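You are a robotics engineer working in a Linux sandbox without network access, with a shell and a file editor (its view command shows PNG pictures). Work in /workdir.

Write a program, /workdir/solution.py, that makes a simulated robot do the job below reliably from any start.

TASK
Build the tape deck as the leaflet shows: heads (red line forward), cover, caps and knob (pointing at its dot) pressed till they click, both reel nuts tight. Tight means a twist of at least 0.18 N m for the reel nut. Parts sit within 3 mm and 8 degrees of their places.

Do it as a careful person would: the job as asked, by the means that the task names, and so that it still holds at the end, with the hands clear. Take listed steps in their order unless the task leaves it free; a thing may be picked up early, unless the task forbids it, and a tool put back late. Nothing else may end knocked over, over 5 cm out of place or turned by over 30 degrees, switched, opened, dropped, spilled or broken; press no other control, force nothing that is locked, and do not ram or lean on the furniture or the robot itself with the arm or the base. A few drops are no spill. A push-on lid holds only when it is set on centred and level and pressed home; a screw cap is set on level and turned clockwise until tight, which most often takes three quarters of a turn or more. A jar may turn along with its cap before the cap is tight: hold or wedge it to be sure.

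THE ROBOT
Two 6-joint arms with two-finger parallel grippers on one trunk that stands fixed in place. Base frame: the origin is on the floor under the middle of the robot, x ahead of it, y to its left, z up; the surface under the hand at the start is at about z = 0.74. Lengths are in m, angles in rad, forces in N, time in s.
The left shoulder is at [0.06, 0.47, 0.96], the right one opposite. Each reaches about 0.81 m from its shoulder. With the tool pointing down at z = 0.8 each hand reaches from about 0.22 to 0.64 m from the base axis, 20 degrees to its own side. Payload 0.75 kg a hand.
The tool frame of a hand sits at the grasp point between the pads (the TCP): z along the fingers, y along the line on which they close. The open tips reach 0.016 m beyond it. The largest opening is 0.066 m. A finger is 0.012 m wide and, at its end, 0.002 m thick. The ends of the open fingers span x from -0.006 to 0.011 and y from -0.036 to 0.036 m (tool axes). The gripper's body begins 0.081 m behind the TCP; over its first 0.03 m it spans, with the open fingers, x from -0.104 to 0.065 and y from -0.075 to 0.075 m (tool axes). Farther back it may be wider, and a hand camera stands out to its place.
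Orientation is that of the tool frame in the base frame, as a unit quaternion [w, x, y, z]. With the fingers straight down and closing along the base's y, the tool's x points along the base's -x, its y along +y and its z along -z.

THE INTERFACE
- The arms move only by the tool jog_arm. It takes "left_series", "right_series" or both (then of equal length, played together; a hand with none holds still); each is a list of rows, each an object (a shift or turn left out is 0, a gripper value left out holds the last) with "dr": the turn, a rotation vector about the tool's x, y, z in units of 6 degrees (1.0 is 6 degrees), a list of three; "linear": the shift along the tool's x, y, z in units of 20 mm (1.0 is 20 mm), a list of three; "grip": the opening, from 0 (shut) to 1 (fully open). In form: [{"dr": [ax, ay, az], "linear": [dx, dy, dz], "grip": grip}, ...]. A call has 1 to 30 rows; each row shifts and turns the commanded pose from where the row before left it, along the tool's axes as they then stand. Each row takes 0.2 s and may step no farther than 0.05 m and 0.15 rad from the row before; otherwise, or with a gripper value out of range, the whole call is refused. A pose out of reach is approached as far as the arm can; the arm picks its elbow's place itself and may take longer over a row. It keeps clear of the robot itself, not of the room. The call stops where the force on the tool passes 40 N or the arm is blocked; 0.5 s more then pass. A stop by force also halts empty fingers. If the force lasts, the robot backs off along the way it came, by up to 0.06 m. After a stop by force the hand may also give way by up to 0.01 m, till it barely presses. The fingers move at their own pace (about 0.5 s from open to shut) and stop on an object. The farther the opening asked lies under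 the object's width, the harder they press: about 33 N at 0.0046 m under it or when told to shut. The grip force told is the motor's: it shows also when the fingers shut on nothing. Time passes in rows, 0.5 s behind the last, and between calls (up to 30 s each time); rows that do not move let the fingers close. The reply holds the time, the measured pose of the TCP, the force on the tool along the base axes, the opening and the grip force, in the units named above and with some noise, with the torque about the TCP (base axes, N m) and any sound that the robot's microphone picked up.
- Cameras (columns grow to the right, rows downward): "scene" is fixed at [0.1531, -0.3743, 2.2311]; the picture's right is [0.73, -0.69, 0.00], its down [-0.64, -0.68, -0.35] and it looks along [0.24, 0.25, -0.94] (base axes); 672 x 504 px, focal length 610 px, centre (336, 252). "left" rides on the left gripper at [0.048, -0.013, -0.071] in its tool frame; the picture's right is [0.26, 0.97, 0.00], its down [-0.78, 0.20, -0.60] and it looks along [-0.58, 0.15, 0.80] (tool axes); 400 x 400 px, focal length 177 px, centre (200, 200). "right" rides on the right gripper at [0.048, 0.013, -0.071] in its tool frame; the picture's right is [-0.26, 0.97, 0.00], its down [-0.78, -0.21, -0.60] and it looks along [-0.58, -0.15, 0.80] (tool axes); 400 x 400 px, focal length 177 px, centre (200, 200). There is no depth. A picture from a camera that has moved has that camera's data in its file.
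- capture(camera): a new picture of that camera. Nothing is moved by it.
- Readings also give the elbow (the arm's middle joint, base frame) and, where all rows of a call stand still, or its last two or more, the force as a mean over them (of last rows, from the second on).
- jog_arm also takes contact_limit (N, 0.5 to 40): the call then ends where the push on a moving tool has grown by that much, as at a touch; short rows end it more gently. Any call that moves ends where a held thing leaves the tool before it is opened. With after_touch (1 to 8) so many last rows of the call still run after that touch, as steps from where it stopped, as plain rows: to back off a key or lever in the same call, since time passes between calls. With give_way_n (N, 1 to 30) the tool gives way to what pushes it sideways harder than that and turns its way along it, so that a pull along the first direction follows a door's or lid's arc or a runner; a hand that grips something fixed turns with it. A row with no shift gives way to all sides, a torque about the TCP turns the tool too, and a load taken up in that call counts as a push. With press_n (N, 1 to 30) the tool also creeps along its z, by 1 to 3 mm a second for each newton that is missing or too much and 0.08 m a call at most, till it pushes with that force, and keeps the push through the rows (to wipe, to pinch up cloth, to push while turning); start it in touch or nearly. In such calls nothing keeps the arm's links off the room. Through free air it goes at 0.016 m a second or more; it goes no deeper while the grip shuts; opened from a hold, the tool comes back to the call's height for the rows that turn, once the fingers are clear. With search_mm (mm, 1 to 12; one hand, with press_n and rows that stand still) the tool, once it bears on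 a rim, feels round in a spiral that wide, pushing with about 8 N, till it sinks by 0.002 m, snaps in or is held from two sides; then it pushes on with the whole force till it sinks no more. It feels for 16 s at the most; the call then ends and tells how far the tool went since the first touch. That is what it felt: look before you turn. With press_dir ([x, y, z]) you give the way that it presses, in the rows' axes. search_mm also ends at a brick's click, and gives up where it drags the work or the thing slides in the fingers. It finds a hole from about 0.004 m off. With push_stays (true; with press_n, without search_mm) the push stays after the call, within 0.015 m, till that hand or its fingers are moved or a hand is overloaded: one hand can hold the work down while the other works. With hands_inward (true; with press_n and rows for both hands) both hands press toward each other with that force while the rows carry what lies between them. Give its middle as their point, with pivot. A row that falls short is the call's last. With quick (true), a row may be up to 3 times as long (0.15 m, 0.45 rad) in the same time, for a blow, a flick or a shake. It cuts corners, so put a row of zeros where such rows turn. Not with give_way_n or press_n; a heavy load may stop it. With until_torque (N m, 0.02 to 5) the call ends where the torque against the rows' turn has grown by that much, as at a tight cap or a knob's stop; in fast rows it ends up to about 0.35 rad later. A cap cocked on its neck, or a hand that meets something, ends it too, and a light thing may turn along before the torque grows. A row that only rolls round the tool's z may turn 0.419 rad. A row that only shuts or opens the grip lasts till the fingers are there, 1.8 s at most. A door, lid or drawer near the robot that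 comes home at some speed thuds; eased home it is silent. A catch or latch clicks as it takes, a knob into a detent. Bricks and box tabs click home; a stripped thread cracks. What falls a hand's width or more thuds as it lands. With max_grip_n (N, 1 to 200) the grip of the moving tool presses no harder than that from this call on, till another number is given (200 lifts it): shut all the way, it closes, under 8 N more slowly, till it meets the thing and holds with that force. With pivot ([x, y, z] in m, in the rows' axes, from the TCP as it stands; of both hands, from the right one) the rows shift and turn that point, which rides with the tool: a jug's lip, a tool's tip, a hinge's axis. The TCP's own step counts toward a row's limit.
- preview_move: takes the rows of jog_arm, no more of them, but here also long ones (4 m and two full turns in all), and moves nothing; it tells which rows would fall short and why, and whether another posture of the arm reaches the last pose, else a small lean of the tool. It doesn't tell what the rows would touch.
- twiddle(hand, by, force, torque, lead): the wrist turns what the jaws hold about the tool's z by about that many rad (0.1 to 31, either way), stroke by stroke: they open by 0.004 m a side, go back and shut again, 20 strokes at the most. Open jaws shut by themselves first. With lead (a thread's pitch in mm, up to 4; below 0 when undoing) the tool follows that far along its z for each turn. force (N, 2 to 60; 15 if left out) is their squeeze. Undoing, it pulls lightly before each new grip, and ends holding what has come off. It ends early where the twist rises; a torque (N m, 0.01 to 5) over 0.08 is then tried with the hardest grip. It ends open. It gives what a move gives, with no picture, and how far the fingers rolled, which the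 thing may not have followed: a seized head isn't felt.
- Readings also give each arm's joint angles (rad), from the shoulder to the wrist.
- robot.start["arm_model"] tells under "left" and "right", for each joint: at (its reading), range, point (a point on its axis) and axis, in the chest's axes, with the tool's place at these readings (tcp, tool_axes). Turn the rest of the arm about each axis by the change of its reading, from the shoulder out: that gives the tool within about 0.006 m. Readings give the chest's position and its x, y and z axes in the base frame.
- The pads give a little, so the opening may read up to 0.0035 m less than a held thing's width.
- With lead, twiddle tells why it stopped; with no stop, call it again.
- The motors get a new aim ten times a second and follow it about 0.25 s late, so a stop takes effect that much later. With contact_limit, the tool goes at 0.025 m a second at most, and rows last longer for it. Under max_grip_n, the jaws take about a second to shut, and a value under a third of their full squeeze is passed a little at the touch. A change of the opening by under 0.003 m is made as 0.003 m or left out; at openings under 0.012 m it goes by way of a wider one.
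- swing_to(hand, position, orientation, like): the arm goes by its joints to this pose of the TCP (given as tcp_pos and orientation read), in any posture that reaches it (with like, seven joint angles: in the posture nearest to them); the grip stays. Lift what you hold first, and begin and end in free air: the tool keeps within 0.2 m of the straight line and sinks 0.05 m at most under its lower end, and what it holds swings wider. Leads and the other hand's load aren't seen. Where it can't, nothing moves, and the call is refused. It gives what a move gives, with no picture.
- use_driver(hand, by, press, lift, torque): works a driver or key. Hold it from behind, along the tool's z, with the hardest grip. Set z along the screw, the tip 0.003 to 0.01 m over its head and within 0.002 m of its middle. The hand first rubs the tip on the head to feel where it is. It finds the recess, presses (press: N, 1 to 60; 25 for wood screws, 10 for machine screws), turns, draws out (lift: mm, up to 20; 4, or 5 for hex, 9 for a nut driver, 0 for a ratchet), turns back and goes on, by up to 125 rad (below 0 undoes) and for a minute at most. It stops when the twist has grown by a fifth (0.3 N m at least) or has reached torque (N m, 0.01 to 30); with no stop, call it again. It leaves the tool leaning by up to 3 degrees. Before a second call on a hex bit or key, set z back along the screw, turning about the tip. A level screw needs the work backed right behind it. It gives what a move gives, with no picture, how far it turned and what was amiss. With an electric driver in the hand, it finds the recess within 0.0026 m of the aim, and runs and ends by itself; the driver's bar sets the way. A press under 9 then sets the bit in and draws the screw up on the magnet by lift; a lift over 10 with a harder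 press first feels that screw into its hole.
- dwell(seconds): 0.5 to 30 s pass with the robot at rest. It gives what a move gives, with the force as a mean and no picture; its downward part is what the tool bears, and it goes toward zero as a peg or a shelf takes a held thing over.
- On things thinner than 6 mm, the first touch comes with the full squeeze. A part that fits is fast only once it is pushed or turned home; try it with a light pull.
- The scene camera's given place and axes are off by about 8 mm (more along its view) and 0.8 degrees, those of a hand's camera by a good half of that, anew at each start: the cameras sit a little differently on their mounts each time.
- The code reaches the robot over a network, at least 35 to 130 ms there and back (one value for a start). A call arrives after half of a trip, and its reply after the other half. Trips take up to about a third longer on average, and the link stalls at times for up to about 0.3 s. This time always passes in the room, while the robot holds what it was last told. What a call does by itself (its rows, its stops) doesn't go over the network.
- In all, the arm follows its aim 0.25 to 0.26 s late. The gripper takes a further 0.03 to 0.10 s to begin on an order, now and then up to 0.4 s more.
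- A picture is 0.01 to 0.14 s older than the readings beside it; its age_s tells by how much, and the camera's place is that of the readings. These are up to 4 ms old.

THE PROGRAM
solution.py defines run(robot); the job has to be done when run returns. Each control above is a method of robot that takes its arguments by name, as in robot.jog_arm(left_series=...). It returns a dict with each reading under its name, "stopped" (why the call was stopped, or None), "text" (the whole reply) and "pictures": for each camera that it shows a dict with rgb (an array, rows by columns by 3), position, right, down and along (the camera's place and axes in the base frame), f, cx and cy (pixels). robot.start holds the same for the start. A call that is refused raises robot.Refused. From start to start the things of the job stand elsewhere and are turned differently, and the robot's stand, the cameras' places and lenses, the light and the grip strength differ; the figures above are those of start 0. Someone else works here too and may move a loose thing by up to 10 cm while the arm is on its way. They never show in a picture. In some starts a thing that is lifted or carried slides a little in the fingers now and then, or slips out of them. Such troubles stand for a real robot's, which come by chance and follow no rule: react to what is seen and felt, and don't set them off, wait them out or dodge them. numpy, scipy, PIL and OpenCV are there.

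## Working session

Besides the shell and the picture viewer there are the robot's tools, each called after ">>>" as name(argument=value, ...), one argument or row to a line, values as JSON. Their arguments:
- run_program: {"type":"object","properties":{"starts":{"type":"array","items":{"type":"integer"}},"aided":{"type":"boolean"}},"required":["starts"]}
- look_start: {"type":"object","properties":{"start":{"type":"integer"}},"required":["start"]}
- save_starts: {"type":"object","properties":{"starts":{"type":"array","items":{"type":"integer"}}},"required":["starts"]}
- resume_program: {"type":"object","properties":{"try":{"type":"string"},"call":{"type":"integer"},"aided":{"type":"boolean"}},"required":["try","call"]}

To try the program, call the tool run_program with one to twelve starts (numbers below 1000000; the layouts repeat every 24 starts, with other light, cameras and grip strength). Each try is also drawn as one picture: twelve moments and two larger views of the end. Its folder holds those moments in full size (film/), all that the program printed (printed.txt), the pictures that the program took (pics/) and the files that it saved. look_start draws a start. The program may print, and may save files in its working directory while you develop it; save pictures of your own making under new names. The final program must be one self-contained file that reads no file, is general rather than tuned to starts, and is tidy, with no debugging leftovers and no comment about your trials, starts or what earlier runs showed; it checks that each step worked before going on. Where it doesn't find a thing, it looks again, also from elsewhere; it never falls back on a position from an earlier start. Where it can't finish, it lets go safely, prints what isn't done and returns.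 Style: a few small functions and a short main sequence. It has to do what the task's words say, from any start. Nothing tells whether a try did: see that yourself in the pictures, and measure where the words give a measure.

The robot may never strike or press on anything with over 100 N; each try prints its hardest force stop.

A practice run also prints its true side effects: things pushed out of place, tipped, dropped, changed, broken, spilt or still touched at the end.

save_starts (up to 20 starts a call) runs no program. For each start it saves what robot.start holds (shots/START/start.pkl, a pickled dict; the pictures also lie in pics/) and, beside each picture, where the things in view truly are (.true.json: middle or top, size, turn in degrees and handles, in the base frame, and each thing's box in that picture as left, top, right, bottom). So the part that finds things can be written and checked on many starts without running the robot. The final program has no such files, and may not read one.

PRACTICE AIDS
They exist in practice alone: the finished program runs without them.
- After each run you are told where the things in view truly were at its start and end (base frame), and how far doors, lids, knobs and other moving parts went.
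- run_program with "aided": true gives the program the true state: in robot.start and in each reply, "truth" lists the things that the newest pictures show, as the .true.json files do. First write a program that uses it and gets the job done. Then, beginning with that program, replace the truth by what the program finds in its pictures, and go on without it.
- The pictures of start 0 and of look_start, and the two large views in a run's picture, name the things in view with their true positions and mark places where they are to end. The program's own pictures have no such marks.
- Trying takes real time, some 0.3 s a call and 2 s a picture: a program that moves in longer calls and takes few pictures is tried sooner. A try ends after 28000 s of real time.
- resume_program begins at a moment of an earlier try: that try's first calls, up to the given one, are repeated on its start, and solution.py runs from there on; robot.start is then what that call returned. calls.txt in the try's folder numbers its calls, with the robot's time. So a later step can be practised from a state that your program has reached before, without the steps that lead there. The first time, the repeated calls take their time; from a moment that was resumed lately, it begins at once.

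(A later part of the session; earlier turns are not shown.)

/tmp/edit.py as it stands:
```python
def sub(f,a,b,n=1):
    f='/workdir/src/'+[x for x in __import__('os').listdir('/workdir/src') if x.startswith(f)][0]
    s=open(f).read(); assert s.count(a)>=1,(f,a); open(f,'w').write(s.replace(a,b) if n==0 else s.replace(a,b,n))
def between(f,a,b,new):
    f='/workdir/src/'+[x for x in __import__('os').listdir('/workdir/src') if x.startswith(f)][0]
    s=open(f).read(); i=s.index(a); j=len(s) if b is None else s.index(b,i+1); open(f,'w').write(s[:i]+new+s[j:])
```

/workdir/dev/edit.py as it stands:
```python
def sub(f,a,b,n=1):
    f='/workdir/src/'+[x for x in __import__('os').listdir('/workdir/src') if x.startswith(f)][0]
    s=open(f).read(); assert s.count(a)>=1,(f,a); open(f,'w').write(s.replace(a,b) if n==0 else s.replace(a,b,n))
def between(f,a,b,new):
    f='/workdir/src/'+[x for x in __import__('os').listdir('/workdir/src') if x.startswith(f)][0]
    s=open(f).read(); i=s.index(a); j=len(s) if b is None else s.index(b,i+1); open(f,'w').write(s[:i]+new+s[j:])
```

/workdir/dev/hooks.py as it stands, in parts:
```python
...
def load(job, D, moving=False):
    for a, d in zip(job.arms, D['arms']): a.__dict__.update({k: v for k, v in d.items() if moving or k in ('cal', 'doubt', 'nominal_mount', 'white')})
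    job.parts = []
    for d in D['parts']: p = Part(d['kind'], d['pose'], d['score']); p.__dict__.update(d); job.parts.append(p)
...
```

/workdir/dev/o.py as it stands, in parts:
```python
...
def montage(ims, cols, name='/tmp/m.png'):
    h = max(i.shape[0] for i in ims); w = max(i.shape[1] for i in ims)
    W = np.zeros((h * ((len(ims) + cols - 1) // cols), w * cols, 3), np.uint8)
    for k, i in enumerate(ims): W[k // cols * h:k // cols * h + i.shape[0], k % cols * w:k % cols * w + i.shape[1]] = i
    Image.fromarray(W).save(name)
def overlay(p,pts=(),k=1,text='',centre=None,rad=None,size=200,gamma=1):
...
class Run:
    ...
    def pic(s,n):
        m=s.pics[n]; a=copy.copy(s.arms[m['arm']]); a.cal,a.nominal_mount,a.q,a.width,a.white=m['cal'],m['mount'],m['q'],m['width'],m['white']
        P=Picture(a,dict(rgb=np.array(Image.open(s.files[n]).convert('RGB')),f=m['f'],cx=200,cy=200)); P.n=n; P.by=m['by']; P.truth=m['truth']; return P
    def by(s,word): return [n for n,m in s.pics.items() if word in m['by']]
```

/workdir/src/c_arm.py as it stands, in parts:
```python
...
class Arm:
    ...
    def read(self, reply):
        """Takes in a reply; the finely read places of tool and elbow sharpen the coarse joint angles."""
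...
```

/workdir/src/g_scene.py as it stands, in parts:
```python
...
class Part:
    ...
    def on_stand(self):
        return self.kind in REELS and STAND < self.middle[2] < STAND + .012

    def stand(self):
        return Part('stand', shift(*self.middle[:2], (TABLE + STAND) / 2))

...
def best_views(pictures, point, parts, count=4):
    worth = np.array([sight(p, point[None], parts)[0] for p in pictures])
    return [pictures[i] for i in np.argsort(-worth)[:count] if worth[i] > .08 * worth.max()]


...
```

>>> run_program(
  starts=[48,49,50,51,52,53,54,55,56,57,58,59],
)

```text
start 48: the program crashed; ended at 248 s after 127 calls; force stops 0; side effects: none; picture: runs/020_start48/film.png
truly, at the start (base frame, m): reel table middle [0.741, 0.374, 0.748], turned -113.0 degrees; full reel middle [0.616, 0.223, 0.782], turned -111.0 degrees; reel table middle [0.706, -0.46, 0.748], turned 24.0 degrees; empty reel middle [0.657, -0.338, 0.782], turned -74.0 degrees; roller spacer middle [0.42, 0.411, 0.745], turned 127.0 degrees; guide roller middle [0.515, -0.505, 0.747], turned 16.0 degrees; roller spacer middle [0.323, 0.211, 0.745], turned 29.0 degrees; guide roller middle [0.621, -0.542, 0.747], turned 34.0 degrees; roller spacer middle [0.354, -0.005, 0.745], turned -122.0 degrees; pinch roller middle [0.335, -0.172, 0.747], turned 154.0 degrees; reel nut middle [0.34, -0.444, 0.749], turned 143.0 degrees; reel nut middle [0.455, -0.489, 0.749], turned -178.0 degrees; roller cap middle [0.362, -0.257, 0.746], turned -94.0 degrees; roller cap middle [0.431, -0.342, 0.758], turned 74.0 degrees; roller cap middle [0.336, -0.38, 0.746], turned -114.0 degrees; erase head middle [0.523, 0.152, 0.75], turned -35.0 degrees
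truly, at the end (base frame, m): reel table middle [0.741, 0.374, 0.748], turned -113.0 degrees; full reel middle [0.616, 0.223, 0.782], turned -111.0 degrees; reel table middle [0.706, -0.46, 0.748], turned 24.0 degrees; empty reel middle [0.657, -0.338, 0.782], turned -74.0 degrees; roller spacer middle [0.42, 0.411, 0.745], turned 127.0 degrees; guide roller middle [0.515, -0.505, 0.747], turned 16.0 degrees; roller spacer middle [0.323, 0.211, 0.745], turned 29.0 degrees; guide roller middle [0.621, -0.542, 0.747], turned 34.0 degrees; roller spacer middle [0.354, -0.005, 0.745], turned -122.0 degrees; pinch roller middle [0.335, -0.172, 0.747], turned 154.0 degrees; reel nut middle [0.34, -0.444, 0.749], turned 143.0 degrees; roller cap middle [0.362, -0.257, 0.746], turned -94.0 degrees; roller cap middle [0.431, -0.342, 0.758], turned 74.0 degrees; roller cap middle [0.348, -0.313, 0.746], turned -113.0 degrees; erase head middle [0.523, 0.152, 0.75], turned -35.0 degrees; record head middle [0.572, 0.383, 0.75], turned 132.0 degrees
Traceback (most recent call last):
  File "solution.py", line 1683, in run
    q = bench.inspect(p)
  File "solution.py", line 1343, in inspect
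    self.keep(part)
    ~~~~~~~~~^^^^^^
  File "solution.py", line 1347, in keep
    for new in [part] + [part.stand()] * part.on_stand():
                        ~~~~~~~~~~~~~~~^~~~~~~~~~~~~~~~~
TypeError: can't multiply sequence by non-int of type 'numpy.bool'

start 49: the program crashed; ended at 167 s after 95 calls; force stops 0; side effects: none; picture: runs/020_start49/film.png
truly, at the start (base frame, m): reel table middle [0.514, 0.316, 0.748], turned 149.0 degrees; full reel middle [0.651, 0.084, 0.782], turned -100.0 degrees; reel table middle [0.63, -0.673, 0.748], turned 99.0 degrees; empty reel middle [0.633, -0.529, 0.782], turned -44.0 degrees; roller spacer middle [0.548, 0.148, 0.745], turned 111.0 degrees; guide roller middle [0.322, -0.56, 0.747], turned -18.0 degrees; roller spacer middle [0.326, 0.082, 0.745], turned -132.0 degrees; guide roller middle [0.32, -0.363, 0.747], turned -38.0 degrees; roller spacer middle [0.505, -0.008, 0.745], turned -149.0 degrees; pinch roller middle [0.566, -0.414, 0.747], turned -79.0 degrees; reel nut middle [0.395, -0.633, 0.755], turned -119.0 degrees; reel nut middle [0.501, -0.657, 0.754], turned 176.0 degrees; roller cap middle [0.413, -0.432, 0.758], turned 32.0 degrees; roller cap middle [0.348, -0.43, 0.746], turned -135.0 degrees; roller cap middle [0.369, -0.511, 0.746], turned 91.0 degrees; erase head middle [0.495, 0.052, 0.758], turned -90.0 degrees
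truly, at the end (base frame, m): reel table middle [0.514, 0.316, 0.748], turned 149.0 degrees; full reel middle [0.651, 0.084, 0.782], turned -100.0 degrees; reel table middle [0.63, -0.673, 0.748], turned 99.0 degrees; empty reel middle [0.633, -0.529, 0.782], turned -44.0 degrees; roller spacer middle [0.548, 0.148, 0.745], turned 111.0 degrees; guide roller middle [0.322, -0.56, 0.747], turned -18.0 degrees; roller spacer middle [0.326, 0.082, 0.745], turned -132.0 degrees; guide roller middle [0.32, -0.363, 0.747], turned -38.0 degrees; roller spacer middle [0.505, -0.008, 0.745], turned -149.0 degrees; pinch roller middle [0.566, -0.414, 0.747], turned -79.0 degrees; reel nut middle [0.395, -0.633, 0.755], turned -119.0 degrees; reel nut middle [0.501, -0.657, 0.754], turned 176.0 degrees; roller cap middle [0.413, -0.432, 0.758], turned 32.0 degrees; roller cap middle [0.348, -0.43, 0.746], turned -135.0 degrees; roller cap middle [0.369, -0.511, 0.746], turned 91.0 degrees; erase head middle [0.495, 0.052, 0.758], turned -90.0 degrees
Traceback (most recent call last):
  File "solution.py", line 1683, in run
    q = bench.inspect(p)
  File "solution.py", line 1343, in inspect
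    self.keep(part)
    ~~~~~~~~~^^^^^^
  File "solution.py", line 1347, in keep
    for new in [part] + [part.stand()] * part.on_stand():
                        ~~~~~~~~~~~~~~~^~~~~~~~~~~~~~~~~
TypeError: can't multiply sequence by non-int of type 'numpy.bool'

start 50: the program crashed; ended at 568 s after 307 calls; force stops 0; side effects: none; picture: runs/020_start50/film.png
truly, at the start (base frame, m): reel table middle [0.745, 0.432, 0.748], turned -26.0 degrees; full reel middle [0.753, 0.285, 0.782], turned -99.0 degrees; reel table middle [0.689, -0.448, 0.748], turned -106.0 degrees; empty reel middle [0.716, -0.311, 0.782], turned -60.0 degrees; roller spacer middle [0.5, 0.305, 0.757], turned 159.0 degrees; guide roller middle [0.377, -0.03, 0.747], turned 54.0 degrees; roller spacer middle [0.381, 0.197, 0.747], turned 173.0 degrees; guide roller middle [0.701, -0.208, 0.747], turned -115.0 degrees; roller spacer middle [0.601, 0.458, 0.745], turned -34.0 degrees; pinch roller middle [0.645, -0.516, 0.747], turned 138.0 degrees; reel nut middle [0.472, -0.455, 0.749], turned -113.0 degrees; reel nut middle [0.532, -0.504, 0.749], turned -162.0 degrees; roller cap middle [0.387, -0.289, 0.746], turned 178.0 degrees; roller cap middle [0.488, -0.285, 0.758], turned -171.0 degrees; roller cap middle [0.481, -0.319, 0.758], turned -165.0 degrees; erase head middle [0.465, 0.23, 0.758], turned -96.0 degrees
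truly, at the end (base frame, m): full reel middle [0.753, 0.285, 0.782], turned -99.0 degrees; reel table middle [0.689, -0.448, 0.748], turned -106.0 degrees; empty reel middle [0.716, -0.311, 0.782], turned -60.0 degrees; roller spacer middle [0.5, 0.305, 0.757], turned 159.0 degrees; guide roller middle [0.377, -0.03, 0.747], turned 54.0 degrees; roller spacer middle [0.381, 0.197, 0.747], turned 173.0 degrees; guide roller middle [0.701, -0.208, 0.747], turned -115.0 degrees; roller spacer middle [0.601, 0.458, 0.745], turned -34.0 degrees; pinch roller middle [0.645, -0.516, 0.747], turned 138.0 degrees; reel nut middle [0.472, -0.455, 0.749], turned -113.0 degrees; reel nut middle [0.532, -0.504, 0.749], turned -162.0 degrees; roller cap middle [0.387, -0.289, 0.746], turned 178.0 degrees; roller cap middle [0.488, -0.285, 0.758], turned -171.0 degrees; roller cap middle [0.481, -0.319, 0.758], turned -165.0 degrees; record head middle [0.594, 0.408, 0.75], turned 99.0 degrees; play head middle [0.615, 0.314, 0.75], turned -106.0 degrees
Traceback (most recent call last):
  File "solution.py", line 1683, in run
    q = bench.inspect(p)
  File "solution.py", line 1343, in inspect
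    self.keep(part)
    ~~~~~~~~~^^^^^^
  File "solution.py", line 1347, in keep
    for new in [part] + [part.stand()] * part.on_stand():
                        ~~~~~~~~~~~~~~~^~~~~~~~~~~~~~~~~
TypeError: can't multiply sequence by non-int of type 'numpy.bool'

start 51: the program crashed; ended at 173 s after 93 calls; force stops 0; side effects: none; picture: runs/020_start51/film.png
truly, at the start (base frame, m): reel table middle [0.673, 0.21, 0.748], turned 75.0 degrees; full reel middle [0.515, 0.185, 0.782], turned -115.0 degrees; reel table middle [0.617, -0.497, 0.748], turned 166.0 degrees; empty reel middle [0.501, -0.393, 0.782], turned -50.0 degrees; roller spacer middle [0.249, -0.044, 0.745], turned 59.0 degrees; guide roller middle [0.598, -0.195, 0.747], turned -178.0 degrees; roller spacer middle [0.577, 0.33, 0.745], turned 148.0 degrees; guide roller middle [0.265, -0.489, 0.747], turned -5.0 degrees; roller spacer middle [0.267, 0.21, 0.745], turned -16.0 degrees; pinch roller middle [0.411, -0.324, 0.759], turned -116.0 degrees; reel nut middle [0.233, -0.438, 0.749], turned -175.0 degrees; reel nut middle [0.345, -0.559, 0.749], turned -151.0 degrees; roller cap middle [0.246, -0.295, 0.746], turned 178.0 degrees; roller cap middle [0.306, -0.368, 0.758], turned -115.0 degrees; roller cap middle [0.234, -0.373, 0.746], turned 1.0 degrees; erase head middle [0.439, 0.191, 0.75], turned 33.0 degrees
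truly, at the end (base frame, m): reel table middle [0.673, 0.21, 0.748], turned 75.0 degrees; full reel middle [0.515, 0.185, 0.782], turned -115.0 degrees; reel table middle [0.617, -0.497, 0.748], turned 166.0 degrees; empty reel middle [0.501, -0.393, 0.782], turned -50.0 degrees; roller spacer middle [0.249, -0.044, 0.745], turned 59.0 degrees; guide roller middle [0.598, -0.195, 0.747], turned -178.0 degrees; roller spacer middle [0.577, 0.33, 0.745], turned 148.0 degrees; guide roller middle [0.265, -0.489, 0.747], turned -5.0 degrees; roller spacer middle [0.267, 0.21, 0.745], turned -16.0 degrees; pinch roller middle [0.411, -0.324, 0.759], turned -116.0 degrees; reel nut middle [0.233, -0.438, 0.749], turned -175.0 degrees; reel nut middle [0.345, -0.559, 0.749], turned -151.0 degrees; roller cap middle [0.246, -0.295, 0.746], turned 178.0 degrees; roller cap middle [0.306, -0.368, 0.758], turned -115.0 degrees; roller cap middle [0.234, -0.373, 0.746], turned 1.0 degrees; erase head middle [0.439, 0.191, 0.75], turned 33.0 degrees
One view is left out: no free way.
Traceback (most recent call last):
  File "solution.py", line 1683, in run
    q = bench.inspect(p)
  File "solution.py", line 1343, in inspect
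    self.keep(part)
    ~~~~~~~~~^^^^^^
  File "solution.py", line 1347, in keep
    for new in [part] + [part.stand()] * part.on_stand():
                        ~~~~~~~~~~~~~~~^~~~~~~~~~~~~~~~~
TypeError: can't multiply sequence by non-int of type 'numpy.bool'

start 52: the program crashed; ended at 183 s after 96 calls; force stops 0; side effects: none; picture: runs/020_start52/film.png
truly, at the start (base frame, m): reel table middle [0.622, 0.184, 0.748], turned -143.0 degrees; full reel middle [0.53, 0.129, 0.782], turned -113.0 degrees; reel table middle [0.615, -0.349, 0.748], turned 82.0 degrees; empty reel middle [0.476, -0.465, 0.782], turned -97.0 degrees; roller spacer middle [0.539, 0.284, 0.745], turned -37.0 degrees; guide roller middle [0.224, -0.55, 0.747], turned 122.0 degrees; roller spacer middle [0.248, -0.138, 0.745], turned 33.0 degrees; roller spacer middle [0.26, 0.049, 0.745], turned -66.0 degrees; pinch roller middle [0.611, -0.426, 0.747], turned -22.0 degrees; reel nut middle [0.303, -0.616, 0.749], turned 105.0 degrees; reel nut middle [0.476, -0.607, 0.749], turned -31.0 degrees; roller cap middle [0.276, -0.39, 0.758], turned -42.0 degrees; roller cap middle [0.282, -0.438, 0.758], turned -134.0 degrees; roller cap middle [0.318, -0.477, 0.758], turned -14.0 degrees; erase head middle [0.419, 0.045, 0.75], turned -98.0 degrees; record head middle [0.445, 0.282, 0.75], turned 54.0 degrees
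truly, at the end (base frame, m): reel table middle [0.622, 0.184, 0.748], turned -143.0 degrees; full reel middle [0.53, 0.129, 0.782], turned -113.0 degrees; reel table middle [0.615, -0.349, 0.748], turned 82.0 degrees; empty reel middle [0.476, -0.465, 0.782], turned -97.0 degrees; roller spacer middle [0.539, 0.284, 0.745], turned -37.0 degrees; guide roller middle [0.224, -0.55, 0.747], turned 122.0 degrees; roller spacer middle [0.248, -0.138, 0.745], turned 33.0 degrees; roller spacer middle [0.26, 0.049, 0.745], turned -66.0 degrees; pinch roller middle [0.611, -0.426, 0.747], turned -22.0 degrees; reel nut middle [0.303, -0.616, 0.749], turned 105.0 degrees; reel nut middle [0.476, -0.607, 0.749], turned -31.0 degrees; roller cap middle [0.276, -0.39, 0.758], turned -42.0 degrees; roller cap middle [0.282, -0.438, 0.758], turned -134.0 degrees; roller cap middle [0.318, -0.477, 0.758], turned -14.0 degrees; erase head middle [0.419, 0.045, 0.75], turned -98.0 degrees; record head middle [0.445, 0.282, 0.75], turned 54.0 degrees
Traceback (most recent call last):
  File "solution.py", line 1683, in run
    q = bench.inspect(p)
  File "solution.py", line 1343, in inspect
    self.keep(part)
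    ~~~~~~~~~^^^^^^
  File "solution.py", line 1347, in keep
    for new in [part] + [part.stand()] * part.on_stand():
                        ~~~~~~~~~~~~~~~^~~~~~~~~~~~~~~~~
TypeError: can't multiply sequence by non-int of type 'numpy.bool'

start 53: the program crashed; ended at 669 s after 326 calls; force stops 0; side effects: none; picture: runs/020_start53/film.png
truly, at the start (base frame, m): reel table middle [0.638, 0.33, 0.748], turned -172.0 degrees; full reel middle [0.554, 0.141, 0.782], turned -95.0 degrees; reel table middle [0.252, -0.605, 0.748], turned -113.0 degrees; empty reel middle [0.521, -0.441, 0.782], turned -83.0 degrees; roller spacer middle [0.512, 0.317, 0.745], turned 93.0 degrees; guide roller middle [0.446, -0.449, 0.753], turned 98.0 degrees; roller spacer middle [0.237, -0.171, 0.745], turned -53.0 degrees; guide roller middle [0.237, -0.42, 0.747], turned 5.0 degrees; roller spacer middle [0.502, 0.246, 0.745], turned -72.0 degrees; pinch roller middle [0.347, -0.408, 0.759], turned 82.0 degrees; reel nut middle [0.395, -0.53, 0.761], turned 81.0 degrees; reel nut middle [0.471, -0.545, 0.749], turned -60.0 degrees; roller cap middle [0.272, -0.355, 0.746], turned 50.0 degrees; roller cap middle [0.344, -0.455, 0.758], turned -83.0 degrees; roller cap middle [0.24, -0.524, 0.746], turned -177.0 degrees; erase head middle [0.441, 0.073, 0.75], turned 171.0 degrees
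truly, at the end (base frame, m): reel table middle [0.638, 0.33, 0.748], turned -172.0 degrees; full reel middle [0.554, 0.141, 0.782], turned -95.0 degrees; reel table middle [0.252, -0.605, 0.748], turned -113.0 degrees; empty reel middle [0.521, -0.441, 0.782], turned -83.0 degrees; roller spacer middle [0.512, 0.317, 0.745], turned 93.0 degrees; guide roller middle [0.446, -0.449, 0.753], turned 98.0 degrees; roller spacer middle [0.237, -0.171, 0.745], turned -53.0 degrees; guide roller middle [0.237, -0.42, 0.747], turned 5.0 degrees; roller spacer middle [0.502, 0.246, 0.745], turned -72.0 degrees; pinch roller middle [0.347, -0.408, 0.759], turned 82.0 degrees; reel nut middle [0.471, -0.545, 0.749], turned -60.0 degrees; roller cap middle [0.272, -0.355, 0.746], turned 50.0 degrees; roller cap middle [0.344, -0.455, 0.758], turned -83.0 degrees; roller cap middle [0.24, -0.524, 0.746], turned -177.0 degrees; erase head middle [0.441, 0.073, 0.75], turned 171.0 degrees; record head middle [0.433, 0.136, 0.75], turned 103.0 degrees
One view is left out: the right arm does not get where it should.
One view is left out: no free way.
Traceback (most recent call last):
  File "solution.py", line 1683, in run
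    q = bench.inspect(p)
  File "solution.py", line 1343, in inspect
    self.keep(part)
    ~~~~~~~~~^^^^^^
  File "solution.py", line 1347, in keep
    for new in [part] + [part.stand()] * part.on_stand():
                        ~~~~~~~~~~~~~~~^~~~~~~~~~~~~~~~~
TypeError: can't multiply sequence by non-int of type 'numpy.bool'

start 54: the program crashed; ended at 216 s after 112 calls; force stops 0; side effects: none; picture: runs/020_start54/film.png
truly, at the start (base frame, m): reel table middle [0.586, 0.264, 0.748], turned -108.0 degrees; full reel middle [0.525, 0.122, 0.782], turned -98.0 degrees; reel table middle [0.61, -0.538, 0.748], turned 72.0 degrees; empty reel middle [0.601, -0.42, 0.782], turned -91.0 degrees; guide roller middle [0.291, -0.633, 0.747], turned -21.0 degrees; roller spacer middle [0.239, -0.011, 0.745], turned -28.0 degrees; guide roller middle [0.436, -0.648, 0.747], turned 40.0 degrees; roller spacer middle [0.251, 0.128, 0.745], turned 159.0 degrees; pinch roller middle [0.493, -0.521, 0.747], turned -166.0 degrees; reel nut middle [0.366, -0.527, 0.761], turned -9.0 degrees; reel nut middle [0.432, -0.569, 0.749], turned 49.0 degrees; roller cap middle [0.349, -0.372, 0.758], turned 173.0 degrees; roller cap middle [0.257, -0.43, 0.746], turned -161.0 degrees; roller cap middle [0.253, -0.37, 0.746], turned -6.0 degrees; erase head middle [0.446, 0.075, 0.75], turned 180.0 degrees; record head middle [0.511, 0.264, 0.75], turned -4.0 degrees
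truly, at the end (base frame, m): reel table middle [0.586, 0.264, 0.748], turned -108.0 degrees; full reel middle [0.525, 0.122, 0.782], turned -98.0 degrees; reel table middle [0.61, -0.538, 0.748], turned 72.0 degrees; empty reel middle [0.601, -0.42, 0.782], turned -91.0 degrees; roller spacer middle [0.612, 0.155, 0.745], turned -79.0 degrees; guide roller middle [0.291, -0.633, 0.747], turned -21.0 degrees; roller spacer middle [0.239, -0.011, 0.745], turned -28.0 degrees; guide roller middle [0.436, -0.648, 0.747], turned 40.0 degrees; roller spacer middle [0.251, 0.128, 0.745], turned 159.0 degrees; pinch roller middle [0.493, -0.521, 0.747], turned -166.0 degrees; reel nut middle [0.366, -0.527, 0.761], turned -9.0 degrees; reel nut middle [0.432, -0.569, 0.749], turned 49.0 degrees; roller cap middle [0.349, -0.372, 0.758], turned 173.0 degrees; roller cap middle [0.257, -0.43, 0.746], turned -161.0 degrees; roller cap middle [0.253, -0.37, 0.746], turned -6.0 degrees; erase head middle [0.446, 0.075, 0.75], turned 180.0 degrees
One view is left out: no free way.
Traceback (most recent call last):
  File "solution.py", line 1683, in run
    q = bench.inspect(p)
  File "solution.py", line 1343, in inspect
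    self.keep(part)
    ~~~~~~~~~^^^^^^
  File "solution.py", line 1347, in keep
    for new in [part] + [part.stand()] * part.on_stand():
                        ~~~~~~~~~~~~~~~^~~~~~~~~~~~~~~~~
TypeError: can't multiply sequence by non-int of type 'numpy.bool'

start 55: the program crashed; ended at 202 s after 107 calls; force stops 0; side effects: none; picture: runs/020_start55/film.png
truly, at the start (base frame, m): reel table middle [0.521, 0.375, 0.748], turned 163.0 degrees; full reel middle [0.551, 0.236, 0.782], turned -112.0 degrees; reel table middle [0.657, -0.482, 0.748], turned -163.0 degrees; empty reel middle [0.559, -0.35, 0.782], turned -92.0 degrees; roller spacer middle [0.278, -0.028, 0.745], turned 59.0 degrees; guide roller middle [0.311, -0.407, 0.747], turned -58.0 degrees; roller spacer middle [0.304, 0.313, 0.745], turned 141.0 degrees; guide roller middle [0.306, -0.24, 0.747], turned 63.0 degrees; roller spacer middle [0.643, 0.187, 0.745], turned -86.0 degrees; pinch roller middle [0.507, -0.46, 0.747], turned -141.0 degrees; reel nut middle [0.386, -0.497, 0.749], turned -55.0 degrees; reel nut middle [0.428, -0.442, 0.761], turned -93.0 degrees; roller cap middle [0.35, -0.265, 0.758], turned 168.0 degrees; roller cap middle [0.266, -0.301, 0.746], turned -1.0 degrees; roller cap middle [0.401, -0.381, 0.758], turned 149.0 degrees; erase head middle [0.483, 0.236, 0.75], turned -99.0 degrees
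truly, at the end (base frame, m): reel table middle [0.521, 0.375, 0.748], turned 163.0 degrees; full reel middle [0.551, 0.236, 0.782], turned -112.0 degrees; reel table middle [0.657, -0.482, 0.748], turned -163.0 degrees; empty reel middle [0.559, -0.35, 0.782], turned -92.0 degrees; roller spacer middle [0.278, -0.028, 0.745], turned 59.0 degrees; guide roller middle [0.311, -0.407, 0.747], turned -58.0 degrees; roller spacer middle [0.304, 0.313, 0.745], turned 141.0 degrees; guide roller middle [0.306, -0.24, 0.747], turned 63.0 degrees; roller spacer middle [0.643, 0.187, 0.745], turned -86.0 degrees; pinch roller middle [0.507, -0.46, 0.747], turned -141.0 degrees; reel nut middle [0.386, -0.497, 0.749], turned -55.0 degrees; roller cap middle [0.35, -0.265, 0.758], turned 168.0 degrees; roller cap middle [0.266, -0.301, 0.746], turned -1.0 degrees; roller cap middle [0.401, -0.381, 0.758], turned 149.0 degrees; erase head middle [0.483, 0.236, 0.75], turned -99.0 degrees; record head middle [0.477, 0.293, 0.75], turned 156.0 degrees
Traceback (most recent call last):
  File "solution.py", line 1683, in run
    q = bench.inspect(p)
  File "solution.py", line 1343, in inspect
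    self.keep(part)
    ~~~~~~~~~^^^^^^
  File "solution.py", line 1347, in keep
    for new in [part] + [part.stand()] * part.on_stand():
                        ~~~~~~~~~~~~~~~^~~~~~~~~~~~~~~~~
TypeError: can't multiply sequence by non-int of type 'numpy.bool'

start 56: the program crashed; ended at 186 s after 107 calls; force stops 0; side effects: none; picture: runs/020_start56/film.png
truly, at the start (base frame, m): reel table middle [0.488, 0.407, 0.748], turned -163.0 degrees; full reel middle [0.525, 0.158, 0.782], turned -146.0 degrees; reel table middle [0.531, -0.592, 0.748], turned -121.0 degrees; empty reel middle [0.565, -0.421, 0.782], turned -64.0 degrees; roller spacer middle [0.3, -0.007, 0.745], turned -30.0 degrees; guide roller middle [0.301, -0.18, 0.747], turned -79.0 degrees; roller spacer middle [0.516, 0.321, 0.745], turned -78.0 degrees; guide roller middle [0.662, -0.245, 0.747], turned -173.0 degrees; roller spacer middle [0.321, 0.407, 0.745], turned 2.0 degrees; pinch roller middle [0.42, -0.62, 0.747], turned 132.0 degrees; reel nut middle [0.295, -0.537, 0.749], turned 108.0 degrees; reel nut middle [0.421, -0.552, 0.761], turned -65.0 degrees; roller cap middle [0.291, -0.346, 0.746], turned 150.0 degrees; roller cap middle [0.293, -0.447, 0.746], turned -23.0 degrees; roller cap middle [0.386, -0.498, 0.758], turned -81.0 degrees; erase head middle [0.378, 0.085, 0.758], turned -94.0 degrees
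truly, at the end (base frame, m): reel table middle [0.488, 0.407, 0.748], turned -163.0 degrees; full reel middle [0.525, 0.158, 0.782], turned -146.0 degrees; reel table middle [0.531, -0.592, 0.748], turned -121.0 degrees; empty reel middle [0.565, -0.421, 0.782], turned -64.0 degrees; roller spacer middle [0.3, -0.007, 0.745], turned -30.0 degrees; guide roller middle [0.301, -0.18, 0.747], turned -79.0 degrees; roller spacer middle [0.516, 0.321, 0.745], turned -78.0 degrees; guide roller middle [0.662, -0.245, 0.747], turned -173.0 degrees; roller spacer middle [0.321, 0.407, 0.745], turned 2.0 degrees; pinch roller middle [0.42, -0.62, 0.747], turned 132.0 degrees; reel nut middle [0.295, -0.537, 0.749], turned 108.0 degrees; reel nut middle [0.421, -0.552, 0.761], turned -65.0 degrees; roller cap middle [0.291, -0.346, 0.746], turned 150.0 degrees; roller cap middle [0.293, -0.447, 0.746], turned -23.0 degrees; roller cap middle [0.386, -0.498, 0.758], turned -81.0 degrees; erase head middle [0.378, 0.085, 0.758], turned -94.0 degrees
One view is left out: the right arm does not get where it should.
One view is left out: no free way.
One view is left out: no free way.
Traceback (most recent call last):
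  File "solution.py", line 1683, in run
    q = bench.inspect(p)
  File "solution.py", line 1343, in inspect
    self.keep(part)
    ~~~~~~~~~^^^^^^
  File "solution.py", line 1347, in keep
    for new in [part] + [part.stand()] * part.on_stand():
                        ~~~~~~~~~~~~~~~^~~~~~~~~~~~~~~~~
TypeError: can't multiply sequence by non-int of type 'numpy.bool'

start 57: the program crashed; ended at 207 s after 114 calls; force stops 0; side effects: none; picture: runs/020_start57/film.png
truly, at the start (base frame, m): reel table middle [0.573, 0.247, 0.748], turned -98.0 degrees; full reel middle [0.655, 0.126, 0.782], turned -108.0 degrees; reel table middle [0.627, -0.592, 0.748], turned 5.0 degrees; empty reel middle [0.594, -0.435, 0.782], turned -99.0 degrees; roller spacer middle [0.447, 0.217, 0.745], turned -102.0 degrees; guide roller middle [0.454, -0.4, 0.759], turned 46.0 degrees; roller spacer middle [0.297, 0.287, 0.745], turned 177.0 degrees; guide roller middle [0.391, -0.634, 0.747], turned 172.0 degrees; roller spacer middle [0.475, 0.071, 0.745], turned 140.0 degrees; pinch roller middle [0.538, -0.537, 0.747], turned -171.0 degrees; reel nut middle [0.368, -0.584, 0.749], turned -120.0 degrees; reel nut middle [0.473, -0.534, 0.749], turned 141.0 degrees; roller cap middle [0.302, -0.363, 0.746], turned -101.0 degrees; roller cap middle [0.371, -0.434, 0.758], turned -92.0 degrees; roller cap middle [0.303, -0.41, 0.746], turned 31.0 degrees; erase head middle [0.528, 0.108, 0.75], turned -179.0 degrees
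truly, at the end (base frame, m): reel table middle [0.573, 0.247, 0.748], turned -98.0 degrees; full reel middle [0.655, 0.126, 0.782], turned -108.0 degrees; reel table middle [0.537, -0.596, 0.748], turned 7.0 degrees; empty reel middle [0.594, -0.435, 0.782], turned -99.0 degrees; roller spacer middle [0.447, 0.217, 0.745], turned -102.0 degrees; guide roller middle [0.454, -0.4, 0.759], turned 46.0 degrees; roller spacer middle [0.297, 0.287, 0.745], turned 177.0 degrees; guide roller middle [0.391, -0.634, 0.747], turned 172.0 degrees; roller spacer middle [0.475, 0.071, 0.745], turned 140.0 degrees; pinch roller middle [0.538, -0.537, 0.747], turned -171.0 degrees; reel nut middle [0.368, -0.584, 0.749], turned -120.0 degrees; reel nut middle [0.473, -0.534, 0.749], turned 141.0 degrees; roller cap middle [0.302, -0.363, 0.746], turned -101.0 degrees; roller cap middle [0.371, -0.434, 0.758], turned -92.0 degrees; roller cap middle [0.303, -0.41, 0.746], turned 31.0 degrees; erase head middle [0.528, 0.108, 0.75], turned -179.0 degrees
Traceback (most recent call last):
  File "solution.py", line 1683, in run
    q = bench.inspect(p)
  File "solution.py", line 1343, in inspect
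    self.keep(part)
    ~~~~~~~~~^^^^^^
  File "solution.py", line 1347, in keep
    for new in [part] + [part.stand()] * part.on_stand():
                        ~~~~~~~~~~~~~~~^~~~~~~~~~~~~~~~~
TypeError: can't multiply sequence by non-int of type 'numpy.bool'

start 58: the program crashed; ended at 209 s after 113 calls; force stops 0; side effects: none; picture: runs/020_start58/film.png
truly, at the start (base frame, m): reel table middle [0.666, 0.228, 0.748], turned 34.0 degrees; full reel middle [0.632, 0.11, 0.782], turned -93.0 degrees; reel table middle [0.645, -0.528, 0.748], turned 108.0 degrees; empty reel middle [0.547, -0.434, 0.782], turned -74.0 degrees; roller spacer middle [0.587, 0.257, 0.745], turned -104.0 degrees; guide roller middle [0.48, -0.567, 0.747], turned 128.0 degrees; roller spacer middle [0.296, 0.138, 0.745], turned 76.0 degrees; guide roller middle [0.623, -0.364, 0.747], turned 122.0 degrees; roller spacer middle [0.296, 0.015, 0.745], turned 84.0 degrees; pinch roller middle [0.352, -0.59, 0.747], turned -78.0 degrees; reel nut middle [0.285, -0.567, 0.749], turned 178.0 degrees; reel nut middle [0.425, -0.628, 0.749], turned -168.0 degrees; roller cap middle [0.282, -0.227, 0.746], turned -13.0 degrees; roller cap middle [0.345, -0.422, 0.758], turned -112.0 degrees; roller cap middle [0.304, -0.407, 0.746], turned 25.0 degrees; erase head middle [0.505, 0.068, 0.75], turned 108.0 degrees
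truly, at the end (base frame, m): reel table middle [0.666, 0.228, 0.748], turned 34.0 degrees; full reel middle [0.632, 0.11, 0.782], turned -93.0 degrees; reel table middle [0.645, -0.528, 0.748], turned 108.0 degrees; empty reel middle [0.547, -0.434, 0.782], turned -74.0 degrees; roller spacer middle [0.587, 0.257, 0.745], turned -104.0 degrees; roller spacer middle [0.296, 0.138, 0.745], turned 76.0 degrees; guide roller middle [0.623, -0.364, 0.747], turned 122.0 degrees; roller spacer middle [0.296, 0.015, 0.745], turned 84.0 degrees; pinch roller middle [0.281, -0.625, 0.747], turned -98.0 degrees; reel nut middle [0.285, -0.567, 0.749], turned 178.0 degrees; reel nut middle [0.425, -0.628, 0.749], turned -168.0 degrees; roller cap middle [0.282, -0.227, 0.746], turned -13.0 degrees; roller cap middle [0.345, -0.422, 0.758], turned -112.0 degrees; roller cap middle [0.304, -0.407, 0.746], turned 25.0 degrees; erase head middle [0.505, 0.068, 0.75], turned 108.0 degrees; record head middle [0.571, 0.212, 0.75], turned 73.0 degrees
Traceback (most recent call last):
  File "solution.py", line 1683, in run
    q = bench.inspect(p)
  File "solution.py", line 1343, in inspect
    self.keep(part)
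    ~~~~~~~~~^^^^^^
  File "solution.py", line 1347, in keep
    for new in [part] + [part.stand()] * part.on_stand():
                        ~~~~~~~~~~~~~~~^~~~~~~~~~~~~~~~~
TypeError: can't multiply sequence by non-int of type 'numpy.bool'

start 59: the program crashed; ended at 212 s after 110 calls; force stops 0; side effects: none; picture: runs/020_start59/film.png
truly, at the start (base frame, m): reel table middle [0.628, 0.336, 0.748], turned 29.0 degrees; full reel middle [0.626, 0.08, 0.782], turned -111.0 degrees; reel table middle [0.659, -0.709, 0.748], turned 23.0 degrees; empty reel middle [0.619, -0.486, 0.782], turned -64.0 degrees; roller spacer middle [0.569, 0.188, 0.745], turned 166.0 degrees; guide roller middle [0.694, -0.564, 0.747], turned 33.0 degrees; roller spacer middle [0.47, 0.273, 0.745], turned 152.0 degrees; guide roller middle [0.686, -0.439, 0.747], turned 101.0 degrees; roller spacer middle [0.327, -0.021, 0.745], turned 153.0 degrees; pinch roller middle [0.539, -0.607, 0.755], turned 29.0 degrees; reel nut middle [0.363, -0.619, 0.749], turned -152.0 degrees; reel nut middle [0.441, -0.684, 0.749], turned -81.0 degrees; roller cap middle [0.339, -0.349, 0.746], turned 44.0 degrees; roller cap middle [0.427, -0.487, 0.758], turned 71.0 degrees; roller cap middle [0.363, -0.493, 0.746], turned 20.0 degrees; erase head middle [0.549, 0.006, 0.75], turned -134.0 degrees
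truly, at the end (base frame, m): reel table middle [0.628, 0.336, 0.748], turned 29.0 degrees; full reel middle [0.626, 0.08, 0.782], turned -111.0 degrees; reel table middle [0.659, -0.709, 0.748], turned 23.0 degrees; empty reel middle [0.619, -0.486, 0.782], turned -64.0 degrees; roller spacer middle [0.569, 0.188, 0.745], turned 166.0 degrees; guide roller middle [0.694, -0.564, 0.747], turned 33.0 degrees; roller spacer middle [0.47, 0.273, 0.745], turned 152.0 degrees; guide roller middle [0.686, -0.439, 0.747], turned 101.0 degrees; roller spacer middle [0.327, -0.021, 0.745], turned 153.0 degrees; pinch roller middle [0.539, -0.607, 0.755], turned 29.0 degrees; reel nut middle [0.363, -0.619, 0.749], turned -152.0 degrees; reel nut middle [0.441, -0.684, 0.749], turned -81.0 degrees; roller cap middle [0.339, -0.349, 0.746], turned 44.0 degrees; roller cap middle [0.427, -0.487, 0.758], turned 71.0 degrees; roller cap middle [0.363, -0.493, 0.746], turned 20.0 degrees; erase head middle [0.549, 0.006, 0.75], turned -134.0 degrees
Traceback (most recent call last):
  File "solution.py", line 1683, in run
    q = bench.inspect(p)
  File "solution.py", line 1343, in inspect
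    self.keep(part)
    ~~~~~~~~~^^^^^^
  File "solution.py", line 1347, in keep
    for new in [part] + [part.stand()] * part.on_stand():
                        ~~~~~~~~~~~~~~~^~~~~~~~~~~~~~~~~
TypeError: can't multiply sequence by non-int of type 'numpy.bool'
```

```bash
cd /workdir && python3 - <<'E'
exec(open('/workdir/dev/edit.py').read())
sub('j_',"for new in [part] + [part.stand()] * part.on_stand():","for new in [part, part.stand()] if part.on_stand() else [part]:")
E
for s in 48 49 50 51 52 53 54 55 56 57 58 59; do echo "-- $s"; grep -E "missing|seek|LOST|TROUB" runs/020_start$s/dev.txt | cut -c1-220; done; cat runs/020_start*/dev.txt | grep -E "identify" | awk '{$1="";$2="";$3=""; print}' | cut -c1-150 | sort | head -70
```

```text
-- 48
  65   110 missing []
  65   110 missing []
 102   200 LOST cap
 108   210 seek cap 3 [(array([-177.34, -261.89,  -68.  ]), 1.35), (array([ -95.18, -291.05,  -56.  ]), 1.22), (array([-163.42, -206.41,  -68.  ]), 1.16)]
-- 49
  64   100 missing []
  64   100 missing []
-- 50
  65   100 missing ['spacer']
  84   151 seek spacer 8 [(array([ -15.83, -218.15,  -54.35]), 0.58), (array([ -19.63, -295.6 ,  -66.35]), 0.42), (array([ -18.05, -282.57,  -54.35]), 0.41), (array([ -16.94, -251.59,  -54.35]), 0.41), (array([ -16.89, -
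 142   266 seek spacer 18 [(array([-76.03, 304.39, -57.5 ]), 1.02), (array([ 24.92, 458.35, -69.5 ]), 0.86), (array([  69.4 , -517.08,  -69.5 ]), 0.64), (array([-195.82,  208.14,  -54.35]), 0.43), (array([-198.22,  194.0
 200   374 seek spacer 18 [(array([ 24.45, 459.2 , -69.5 ]), 0.95), (array([-74.84, 305.44, -57.5 ]), 0.86), (array([-194.4 ,  195.99,  -66.35]), 0.41), (array([ 14.92, 397.66, -66.35]), 0.38)]
 257   466 seek spacer 18 [(array([-75.65, 305.  , -57.5 ]), 1.09), (array([ 24.15, 459.03, -69.5 ]), 1.01), (array([-194.38,  196.48,  -66.35]), 0.35), (array([ 20.68, 409.09, -66.35]), 0.29)]
 276   510 missing ['spacer']
-- 51
  64   102 missing []
  64   102 missing []
-- 52
  64   108 missing []
  64   108 missing []
-- 53
  64   104 missing ['guide roller']
  83   151 seek guide roller 8 [(array([ 98.33, 154.37,  13.3 ]), 0.45), (array([ 115.23, -140.81,    7.  ]), 0.38), (array([137.92, 309.57, -13.2 ]), 0.3), (array([316.61, 259.13, -61.2 ]), 0.24)]
 145   284 seek guide roller 18 [(array([-188.27, -269.93,  -67.5 ]), 1.45), (array([-167.02,  188.99,  -67.5 ]), 0.62), (array([-47.25, 315.99, -55.5 ]), 0.54), (array([-238.94,  387.19,  -61.2 ]), 0.51), (array([ 129.6
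 205   410 seek guide roller 18 [(array([136.81, 155.15,  13.3 ]), 0.68), (array([ 128.76, -151.32,   13.3 ]), 0.55), (array([ -78.48, -257.58,  -55.5 ]), 0.4), (array([-48.64, 312.22, -55.5 ]), 0.39)]
 266   534 seek guide roller 18 [(array([-109.93,  164.04,   13.3 ]), 0.52), (array([ 375.36, -179.8 ,  -61.2 ]), 0.47), (array([-31.68, 393.59, -61.2 ]), 0.41), (array([ 20.79, 218.9 , -61.2 ]), 0.39), (array([ 327.62, 
 287   584 missing ['guide roller']
-- 54
  65   107 missing []
  65   107 missing []
-- 55
  64   104 missing []
  64   104 missing []
-- 56
  65   102 missing []
  65   102 missing []
-- 57
  64   103 missing []
  64   103 missing []
  77   140 LOST reel table
  83   150 seek reel table 3 [(array([  61.11, -447.64,  -66.5 ]), 1.1)]
-- 58
  64   102 missing []
  64   102 missing []
  77   142 LOST pinch roller
  83   150 seek pinch roller 3 [(array([-194.92, -474.41,  -67.5 ]), 1.71), (array([-194.91, -474.41,  -67.5 ]), 1.71), (array([-194.87, -474.41,  -67.5 ]), 1.7), (array([-266.35, -369.73,  -58.8 ]), 0.71), (array([-127.
-- 59
  66   110 missing []
  66   110 missing []
   cap 0.20 []
   cap 1.05 [('spacer', 0.31), ('erase head', 0.35), ('record head', 0.62), ('play head', 0.35)]
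   cap 1.07 [('spacer', 0.38), ('erase head', 0.33), ('record head', 0.59), ('play head', 0.34)]
   cap 1.20 [('spacer', 0.33), ('erase head', 0.36), ('record head', 0.61), ('play head', 0.35)]
   cap 1.21 [('spacer', 0.3), ('erase head', 0.35), ('record head', 0.59), ('play head', 0.35)]
   cap 1.23 [('spacer', 0.34), ('record head', 0.32)]
   cap 1.24 [('spacer', 0.34), ('erase head', 0.36), ('record head', 0.58), ('play head', 0.36)]
   cap 1.25 [('spacer', 0.34), ('erase head', 0.32), ('record head', 0.52), ('play head', 0.32)]
   cap 1.26 [('spacer', 0.4), ('record head', 0.49)]
   cap 1.31 [('spacer', 0.34)]
   cap 1.32 [('spacer', 0.34), ('record head', 0.48)]
   cap 1.34 [('spacer', 0.39), ('record head', 0.29)]
   empty reel 0.99 []
   empty reel 1.00 []
   empty reel 1.00 []
   empty reel 1.04 []
   empty reel 1.04 []
   empty reel 1.05 []
   empty reel 1.08 []
   empty reel 1.08 []
   empty reel 1.09 []
   empty reel 1.09 []
   empty reel 1.11 []
   empty reel 1.13 []
   guide roller 0.12 [('play head', 0.28)]
   guide roller 0.15 []
   guide roller 0.16 []
   guide roller 0.26 [('play head', 0.51)]
   guide roller 0.27 [('cap', 0.59), ('pinch roller', 1.66), ('spacer', 0.55), ('knob', 0.6), ('erase head', 0.47)]
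   guide roller 0.29 [('play head', 0.49)]
   guide roller 0.30 [('play head', 0.53)]
   guide roller 0.36 []
   guide roller 0.41 [('pinch roller', 0.29), ('knob', 1.37), ('erase head', 0.83)]
   guide roller 0.41 []
   guide roller 0.67 [('erase head', 0.53), ('record head', 0.48), ('play head', 1.27)]
   guide roller 0.88 [('knob', 0.49), ('erase head', 0.3), ('play head', 0.4)]
   guide roller 0.88 [('knob', 0.68), ('erase head', 0.44), ('play head', 0.23)]
   guide roller 1.02 [('knob', 0.82), ('erase head', 0.45)]
   guide roller 1.09 [('knob', 0.49), ('erase head', 0.22), ('play head', 0.46)]
   guide roller 1.11 [('knob', 1.0), ('erase head', 0.6), ('play head', 0.47)]
   guide roller 1.16 [('knob', 0.4), ('play head', 0.52)]
   guide roller 1.17 [('knob', 0.5), ('play head', 0.46)]
   guide roller 1.17 [('knob', 0.63), ('erase head', 0.36), ('play head', 0.49)]
   guide roller 1.20 [('knob', 0.62), ('erase head', 0.29), ('play head', 0.47)]
   guide roller 1.21 [('knob', 0.56), ('erase head', 0.2), ('play head', 0.51)]
   guide roller 1.21 [('knob', 0.7), ('erase head', 0.31), ('play head', 0.51)]
   guide roller 1.22 [('knob', 0.49), ('erase head', 0.13), ('play head', 0.51)]
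   pinch roller -0.23 []
   pinch roller 1.16 [('knob', 0.29), ('erase head', 0.31)]
   pinch roller 1.30 [('cap', 0.56), ('spacer', 0.68), ('knob', 0.46), ('erase head', 0.35), ('record head', 0.26)]
   pinch roller 1.40 [('cap', 0.58), ('spacer', 0.69), ('knob', 0.51), ('erase head', 0.41)]
   pinch roller 1.43 [('cap', 0.68), ('spacer', 0.89), ('knob', 0.51), ('erase head', 0.37)]
   pinch roller 1.51 [('reel nut', 0.3), ('spacer', 0.41), ('knob', 0.56), ('erase head', 0.4)]
   pinch roller 1.58 [('cap', 0.61), ('spacer', 0.6), ('knob', 0.56), ('erase head', 0.44)]
   reel nut 1.05 []
   reel nut 1.07 [('guide roller', 0.32), ('knob', 0.3)]
   reel nut 1.10 []
   reel nut 1.11 [('guide roller', 0.26)]
   reel nut 1.14 [('guide roller', 0.27)]
   reel nut 1.15 [('guide roller', 0.27)]
   reel nut 1.16 [('guide roller', 0.32), ('knob', 0.22)]
   reel nut 1.18 [('guide roller', 0.21)]
   reel nut 1.18 [('guide roller', 0.39), ('knob', 0.25)]
   reel nut 1.19 [('guide roller', 0.3), ('knob', 0.2)]
   reel nut 1.20 [('guide roller', 0.23)]
   reel nut 1.20 []
   reel nut 1.20 []
   reel nut 1.21 [('guide roller', 0.21)]
   reel nut 1.21 []
   reel nut 1.21 []
```

```bash
cd /workdir && cat runs/020_start*/jog.txt | grep -E "out of reach|stopped" | sed -E 's/ F \[.*G [0-9.]+//; s/ \/ (left|right) joints allow[^/]*//' | cut -c1-270 | head -30
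```

```text
81 143.4 r follow 16   q [-199   67 2502 1573   19  197] tip [ -55.98 -383.1     7.5 ] w 65.9 | right hand out of reach, approached as far as the arm can: row 12 (row 12: the arm can't take that pose from this posture; short by 0.004 m and 0.052 rad)
86 152.3 r follow 13   q [-245 -196 2836 2317 -140 2158] tip [-190.24 -399.24   -7.59] w 65.9 | right hand out of reach, approached as far as the arm can: row 12 (row 12: the arm would meet the robot's body; short by 0.004 m and 0.035 rad)
87 153.1 r follow 2   q [-245 -199 2837 2310 -140 2163] tip [-190.2  -399.23   -7.26] w 65.9 | right hand out of reach, approached as far as the arm can: row 1 (row 1: the arm would meet the robot's body; short by 0.017 m and 0.052 rad)
88 153.8 r follow 2   q [-245 -199 2837 2310 -139 2163] tip [-190.36 -399.19   -7.34] w 65.9 | right hand out of reach, approached as far as the arm can: row 1 (row 1: the arm would meet the robot's body; short by 0.013 m and 0.052 rad)
89 154.6 r follow 2   q [-245 -199 2838 2310 -139 2163] tip [-190.45 -399.18   -7.39] w 65.9 | right hand out of reach, approached as far as the arm can: row 1 (row 1: the arm would meet the robot's body; short by 0.013 m and 0.052 rad)
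98 180.7 r follow 15   q [-165  332 2178 1924    9 1120] tip [  34.19 -383.81   -6.29] w 66.0 | right hand out of reach, approached as far as the arm can: row 8 (row 8: the arm can't take that pose from this posture; short by 0.003 m and 0.105 rad)
```

```bash
cd /workdir && grep -E "inspected" runs/020_start50/dev.txt | head -12 | cut -c1-170; grep -E "inspected" runs/020_start53/dev.txt | head -14 | cut -c1-170; cat > /tmp/a.py <<'E'
exec(open('/workdir/dev/o.py').read())
ims=[]
for s,X in ((50,[0.381, 0.197, 0.747]),(53,[0.446, -0.449, 0.753])):
    R=Run(20,s); D=pickle.load(open(R.dir+'/stock.pkl','rb')); parts=[Part(d['kind'],d['pose'],d['score']) for d in D['parts']]
    P=[R.pic(n) for n in R.by('look') if n<290]
    a=P[0].arm; spot=np.array(X)-(a.shoulder-a.cal[:3]); print(spot)
    for p in best_views(P,spot,parts,6): ims.append(overlay(p,[[spot]],text=p.n,centre=spot,rad=.05,size=260,gamma=.8))
montage(ims,6)
E
python3 /tmp/a.py
```

```text
  91   169 inspected spacer [ -15.83 -218.15  -54.35] -> spacer [ -17.54 -220.94  -65.89] up [-0.2   0.98  0.06] score 0.28
  98   185 inspected spacer [ -19.63 -295.6   -66.35] -> spacer [ -18.86 -308.45  -69.95] up [0.34 0.87 0.34] score 0.19
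 104   199 inspected spacer [ -18.05 -282.57  -54.35] -> spacer [ -18.99 -307.75  -70.57] up [0.39 0.88 0.28] score 0.21
 149   280 inspected spacer [-76.03 304.39 -57.5 ] -> spacer [-75.97 304.41 -57.5 ] up [0. 0. 1.] score 1.09
 155   291 inspected spacer [ 24.92 458.35 -69.5 ] -> spacer [ 24.36 459.08 -69.5 ] up [0. 0. 1.] score 1.16
 162   308 inspected spacer [  69.4  -517.08  -69.5 ] -> pinch roller [  68.52 -515.93  -67.5 ] up [0. 0. 1.] score 1.40
 207   390 inspected spacer [ 24.45 459.2  -69.5 ] -> spacer [ 24.24 458.9  -69.5 ] up [0. 0. 1.] score 1.08
 213   400 inspected spacer [-74.84 305.44 -57.5 ] -> spacer [-75.83 304.48 -57.5 ] up [0. 0. 1.] score 1.08
 219   409 inspected spacer [-194.4   195.99  -66.35] -> spacer [-194.34  195.96  -66.35] up [0. 1. 0.] score 0.44
 264   483 inspected spacer [-75.65 305.   -57.5 ] -> spacer [-75.28 304.5  -57.5 ] up [0. 0. 1.] score 1.15
 270   498 inspected spacer [ 24.15 459.03 -69.5 ] -> spacer [ 24.37 459.1  -69.5 ] up [0. 0. 1.] score 1.16
 276   510 inspected spacer [ 20.68 409.09 -66.35] -> record head [ 19.34 404.63 -64.5 ] up [ 0. -1.  0.] score 1.21
  90   168 inspected guide roller [ 98.33 154.37  13.3 ] -> guide roller [101.69 154.97  13.3 ] up [0. 1. 0.] score 0.26
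  97   184 inspected guide roller [ 115.23 -140.81    7.  ] -> guide roller [ 110.71 -148.11    7.  ] up [0. 0. 1.] score 0.12
 104   200 inspected guide roller [137.92 309.57 -13.2 ] -> guide roller [134.71 299.19 -19.5 ] up [0. 0. 1.] score 0.15
 151   297 inspected guide roller [-188.27 -269.93  -67.5 ] -> guide roller [-187.33 -270.2   -67.5 ] up [0. 0. 1.] score 1.21
 157   314 inspected guide roller [-167.02  188.99  -67.5 ] -> knob [-167.91  188.75  -66.  ] up [0. 0. 1.] score 1.37
 163   327 inspected guide roller [-47.25 315.99 -55.5 ] -> play head [-48.85 315.35 -52.5 ] up [0. 0. 1.] score 1.27
 212   429 inspected guide roller [136.81 155.15  13.3 ] -> guide roller [128.7  148.63  13.3 ] up [0. 1. 0.] score 0.30
 219   446 inspected guide roller [ 128.76 -151.32   13.3 ] -> guide roller [ 122.86 -148.07    3.99] up [ 0.56  0.56 -0.61] score 0.36
 226   461 inspected guide roller [ -78.48 -257.58  -55.5 ] -> pinch roller [ -77.83 -258.18  -55.5 ] up [0. 0. 1.] score 1.66
 273   550 inspected guide roller [-109.93  164.04   13.3 ] -> guide roller [-113.13  156.67   13.3 ] up [0. 1. 0.] score 0.29
 280   564 inspected guide roller [ 375.36 -179.8   -61.2 ] -> guide roller [ 380.7  -164.39  -58.32] up [-0.38  0.87 -0.31] score 0.41
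 287   584 inspected guide roller [-31.68 393.59 -61.2 ] -> guide roller [-26.04 396.98 -58.57] up [-0.27  0.96  0.09] score 0.16
 295   605 inspected reel table [-173.17 -455.79  -66.5 ] -> reel table [-172.37 -456.47  -66.5 ] up [0. 0. 1.] score 1.21
 301   617 inspected reel nut [  45.88 -395.34  -65.5 ] -> reel nut [  46.83 -395.08  -65.5 ] up [0. 0. 1.] score 1.22
[-0.199  0.201 -0.067]
[ 0.015 -0.302 -0.061]
```

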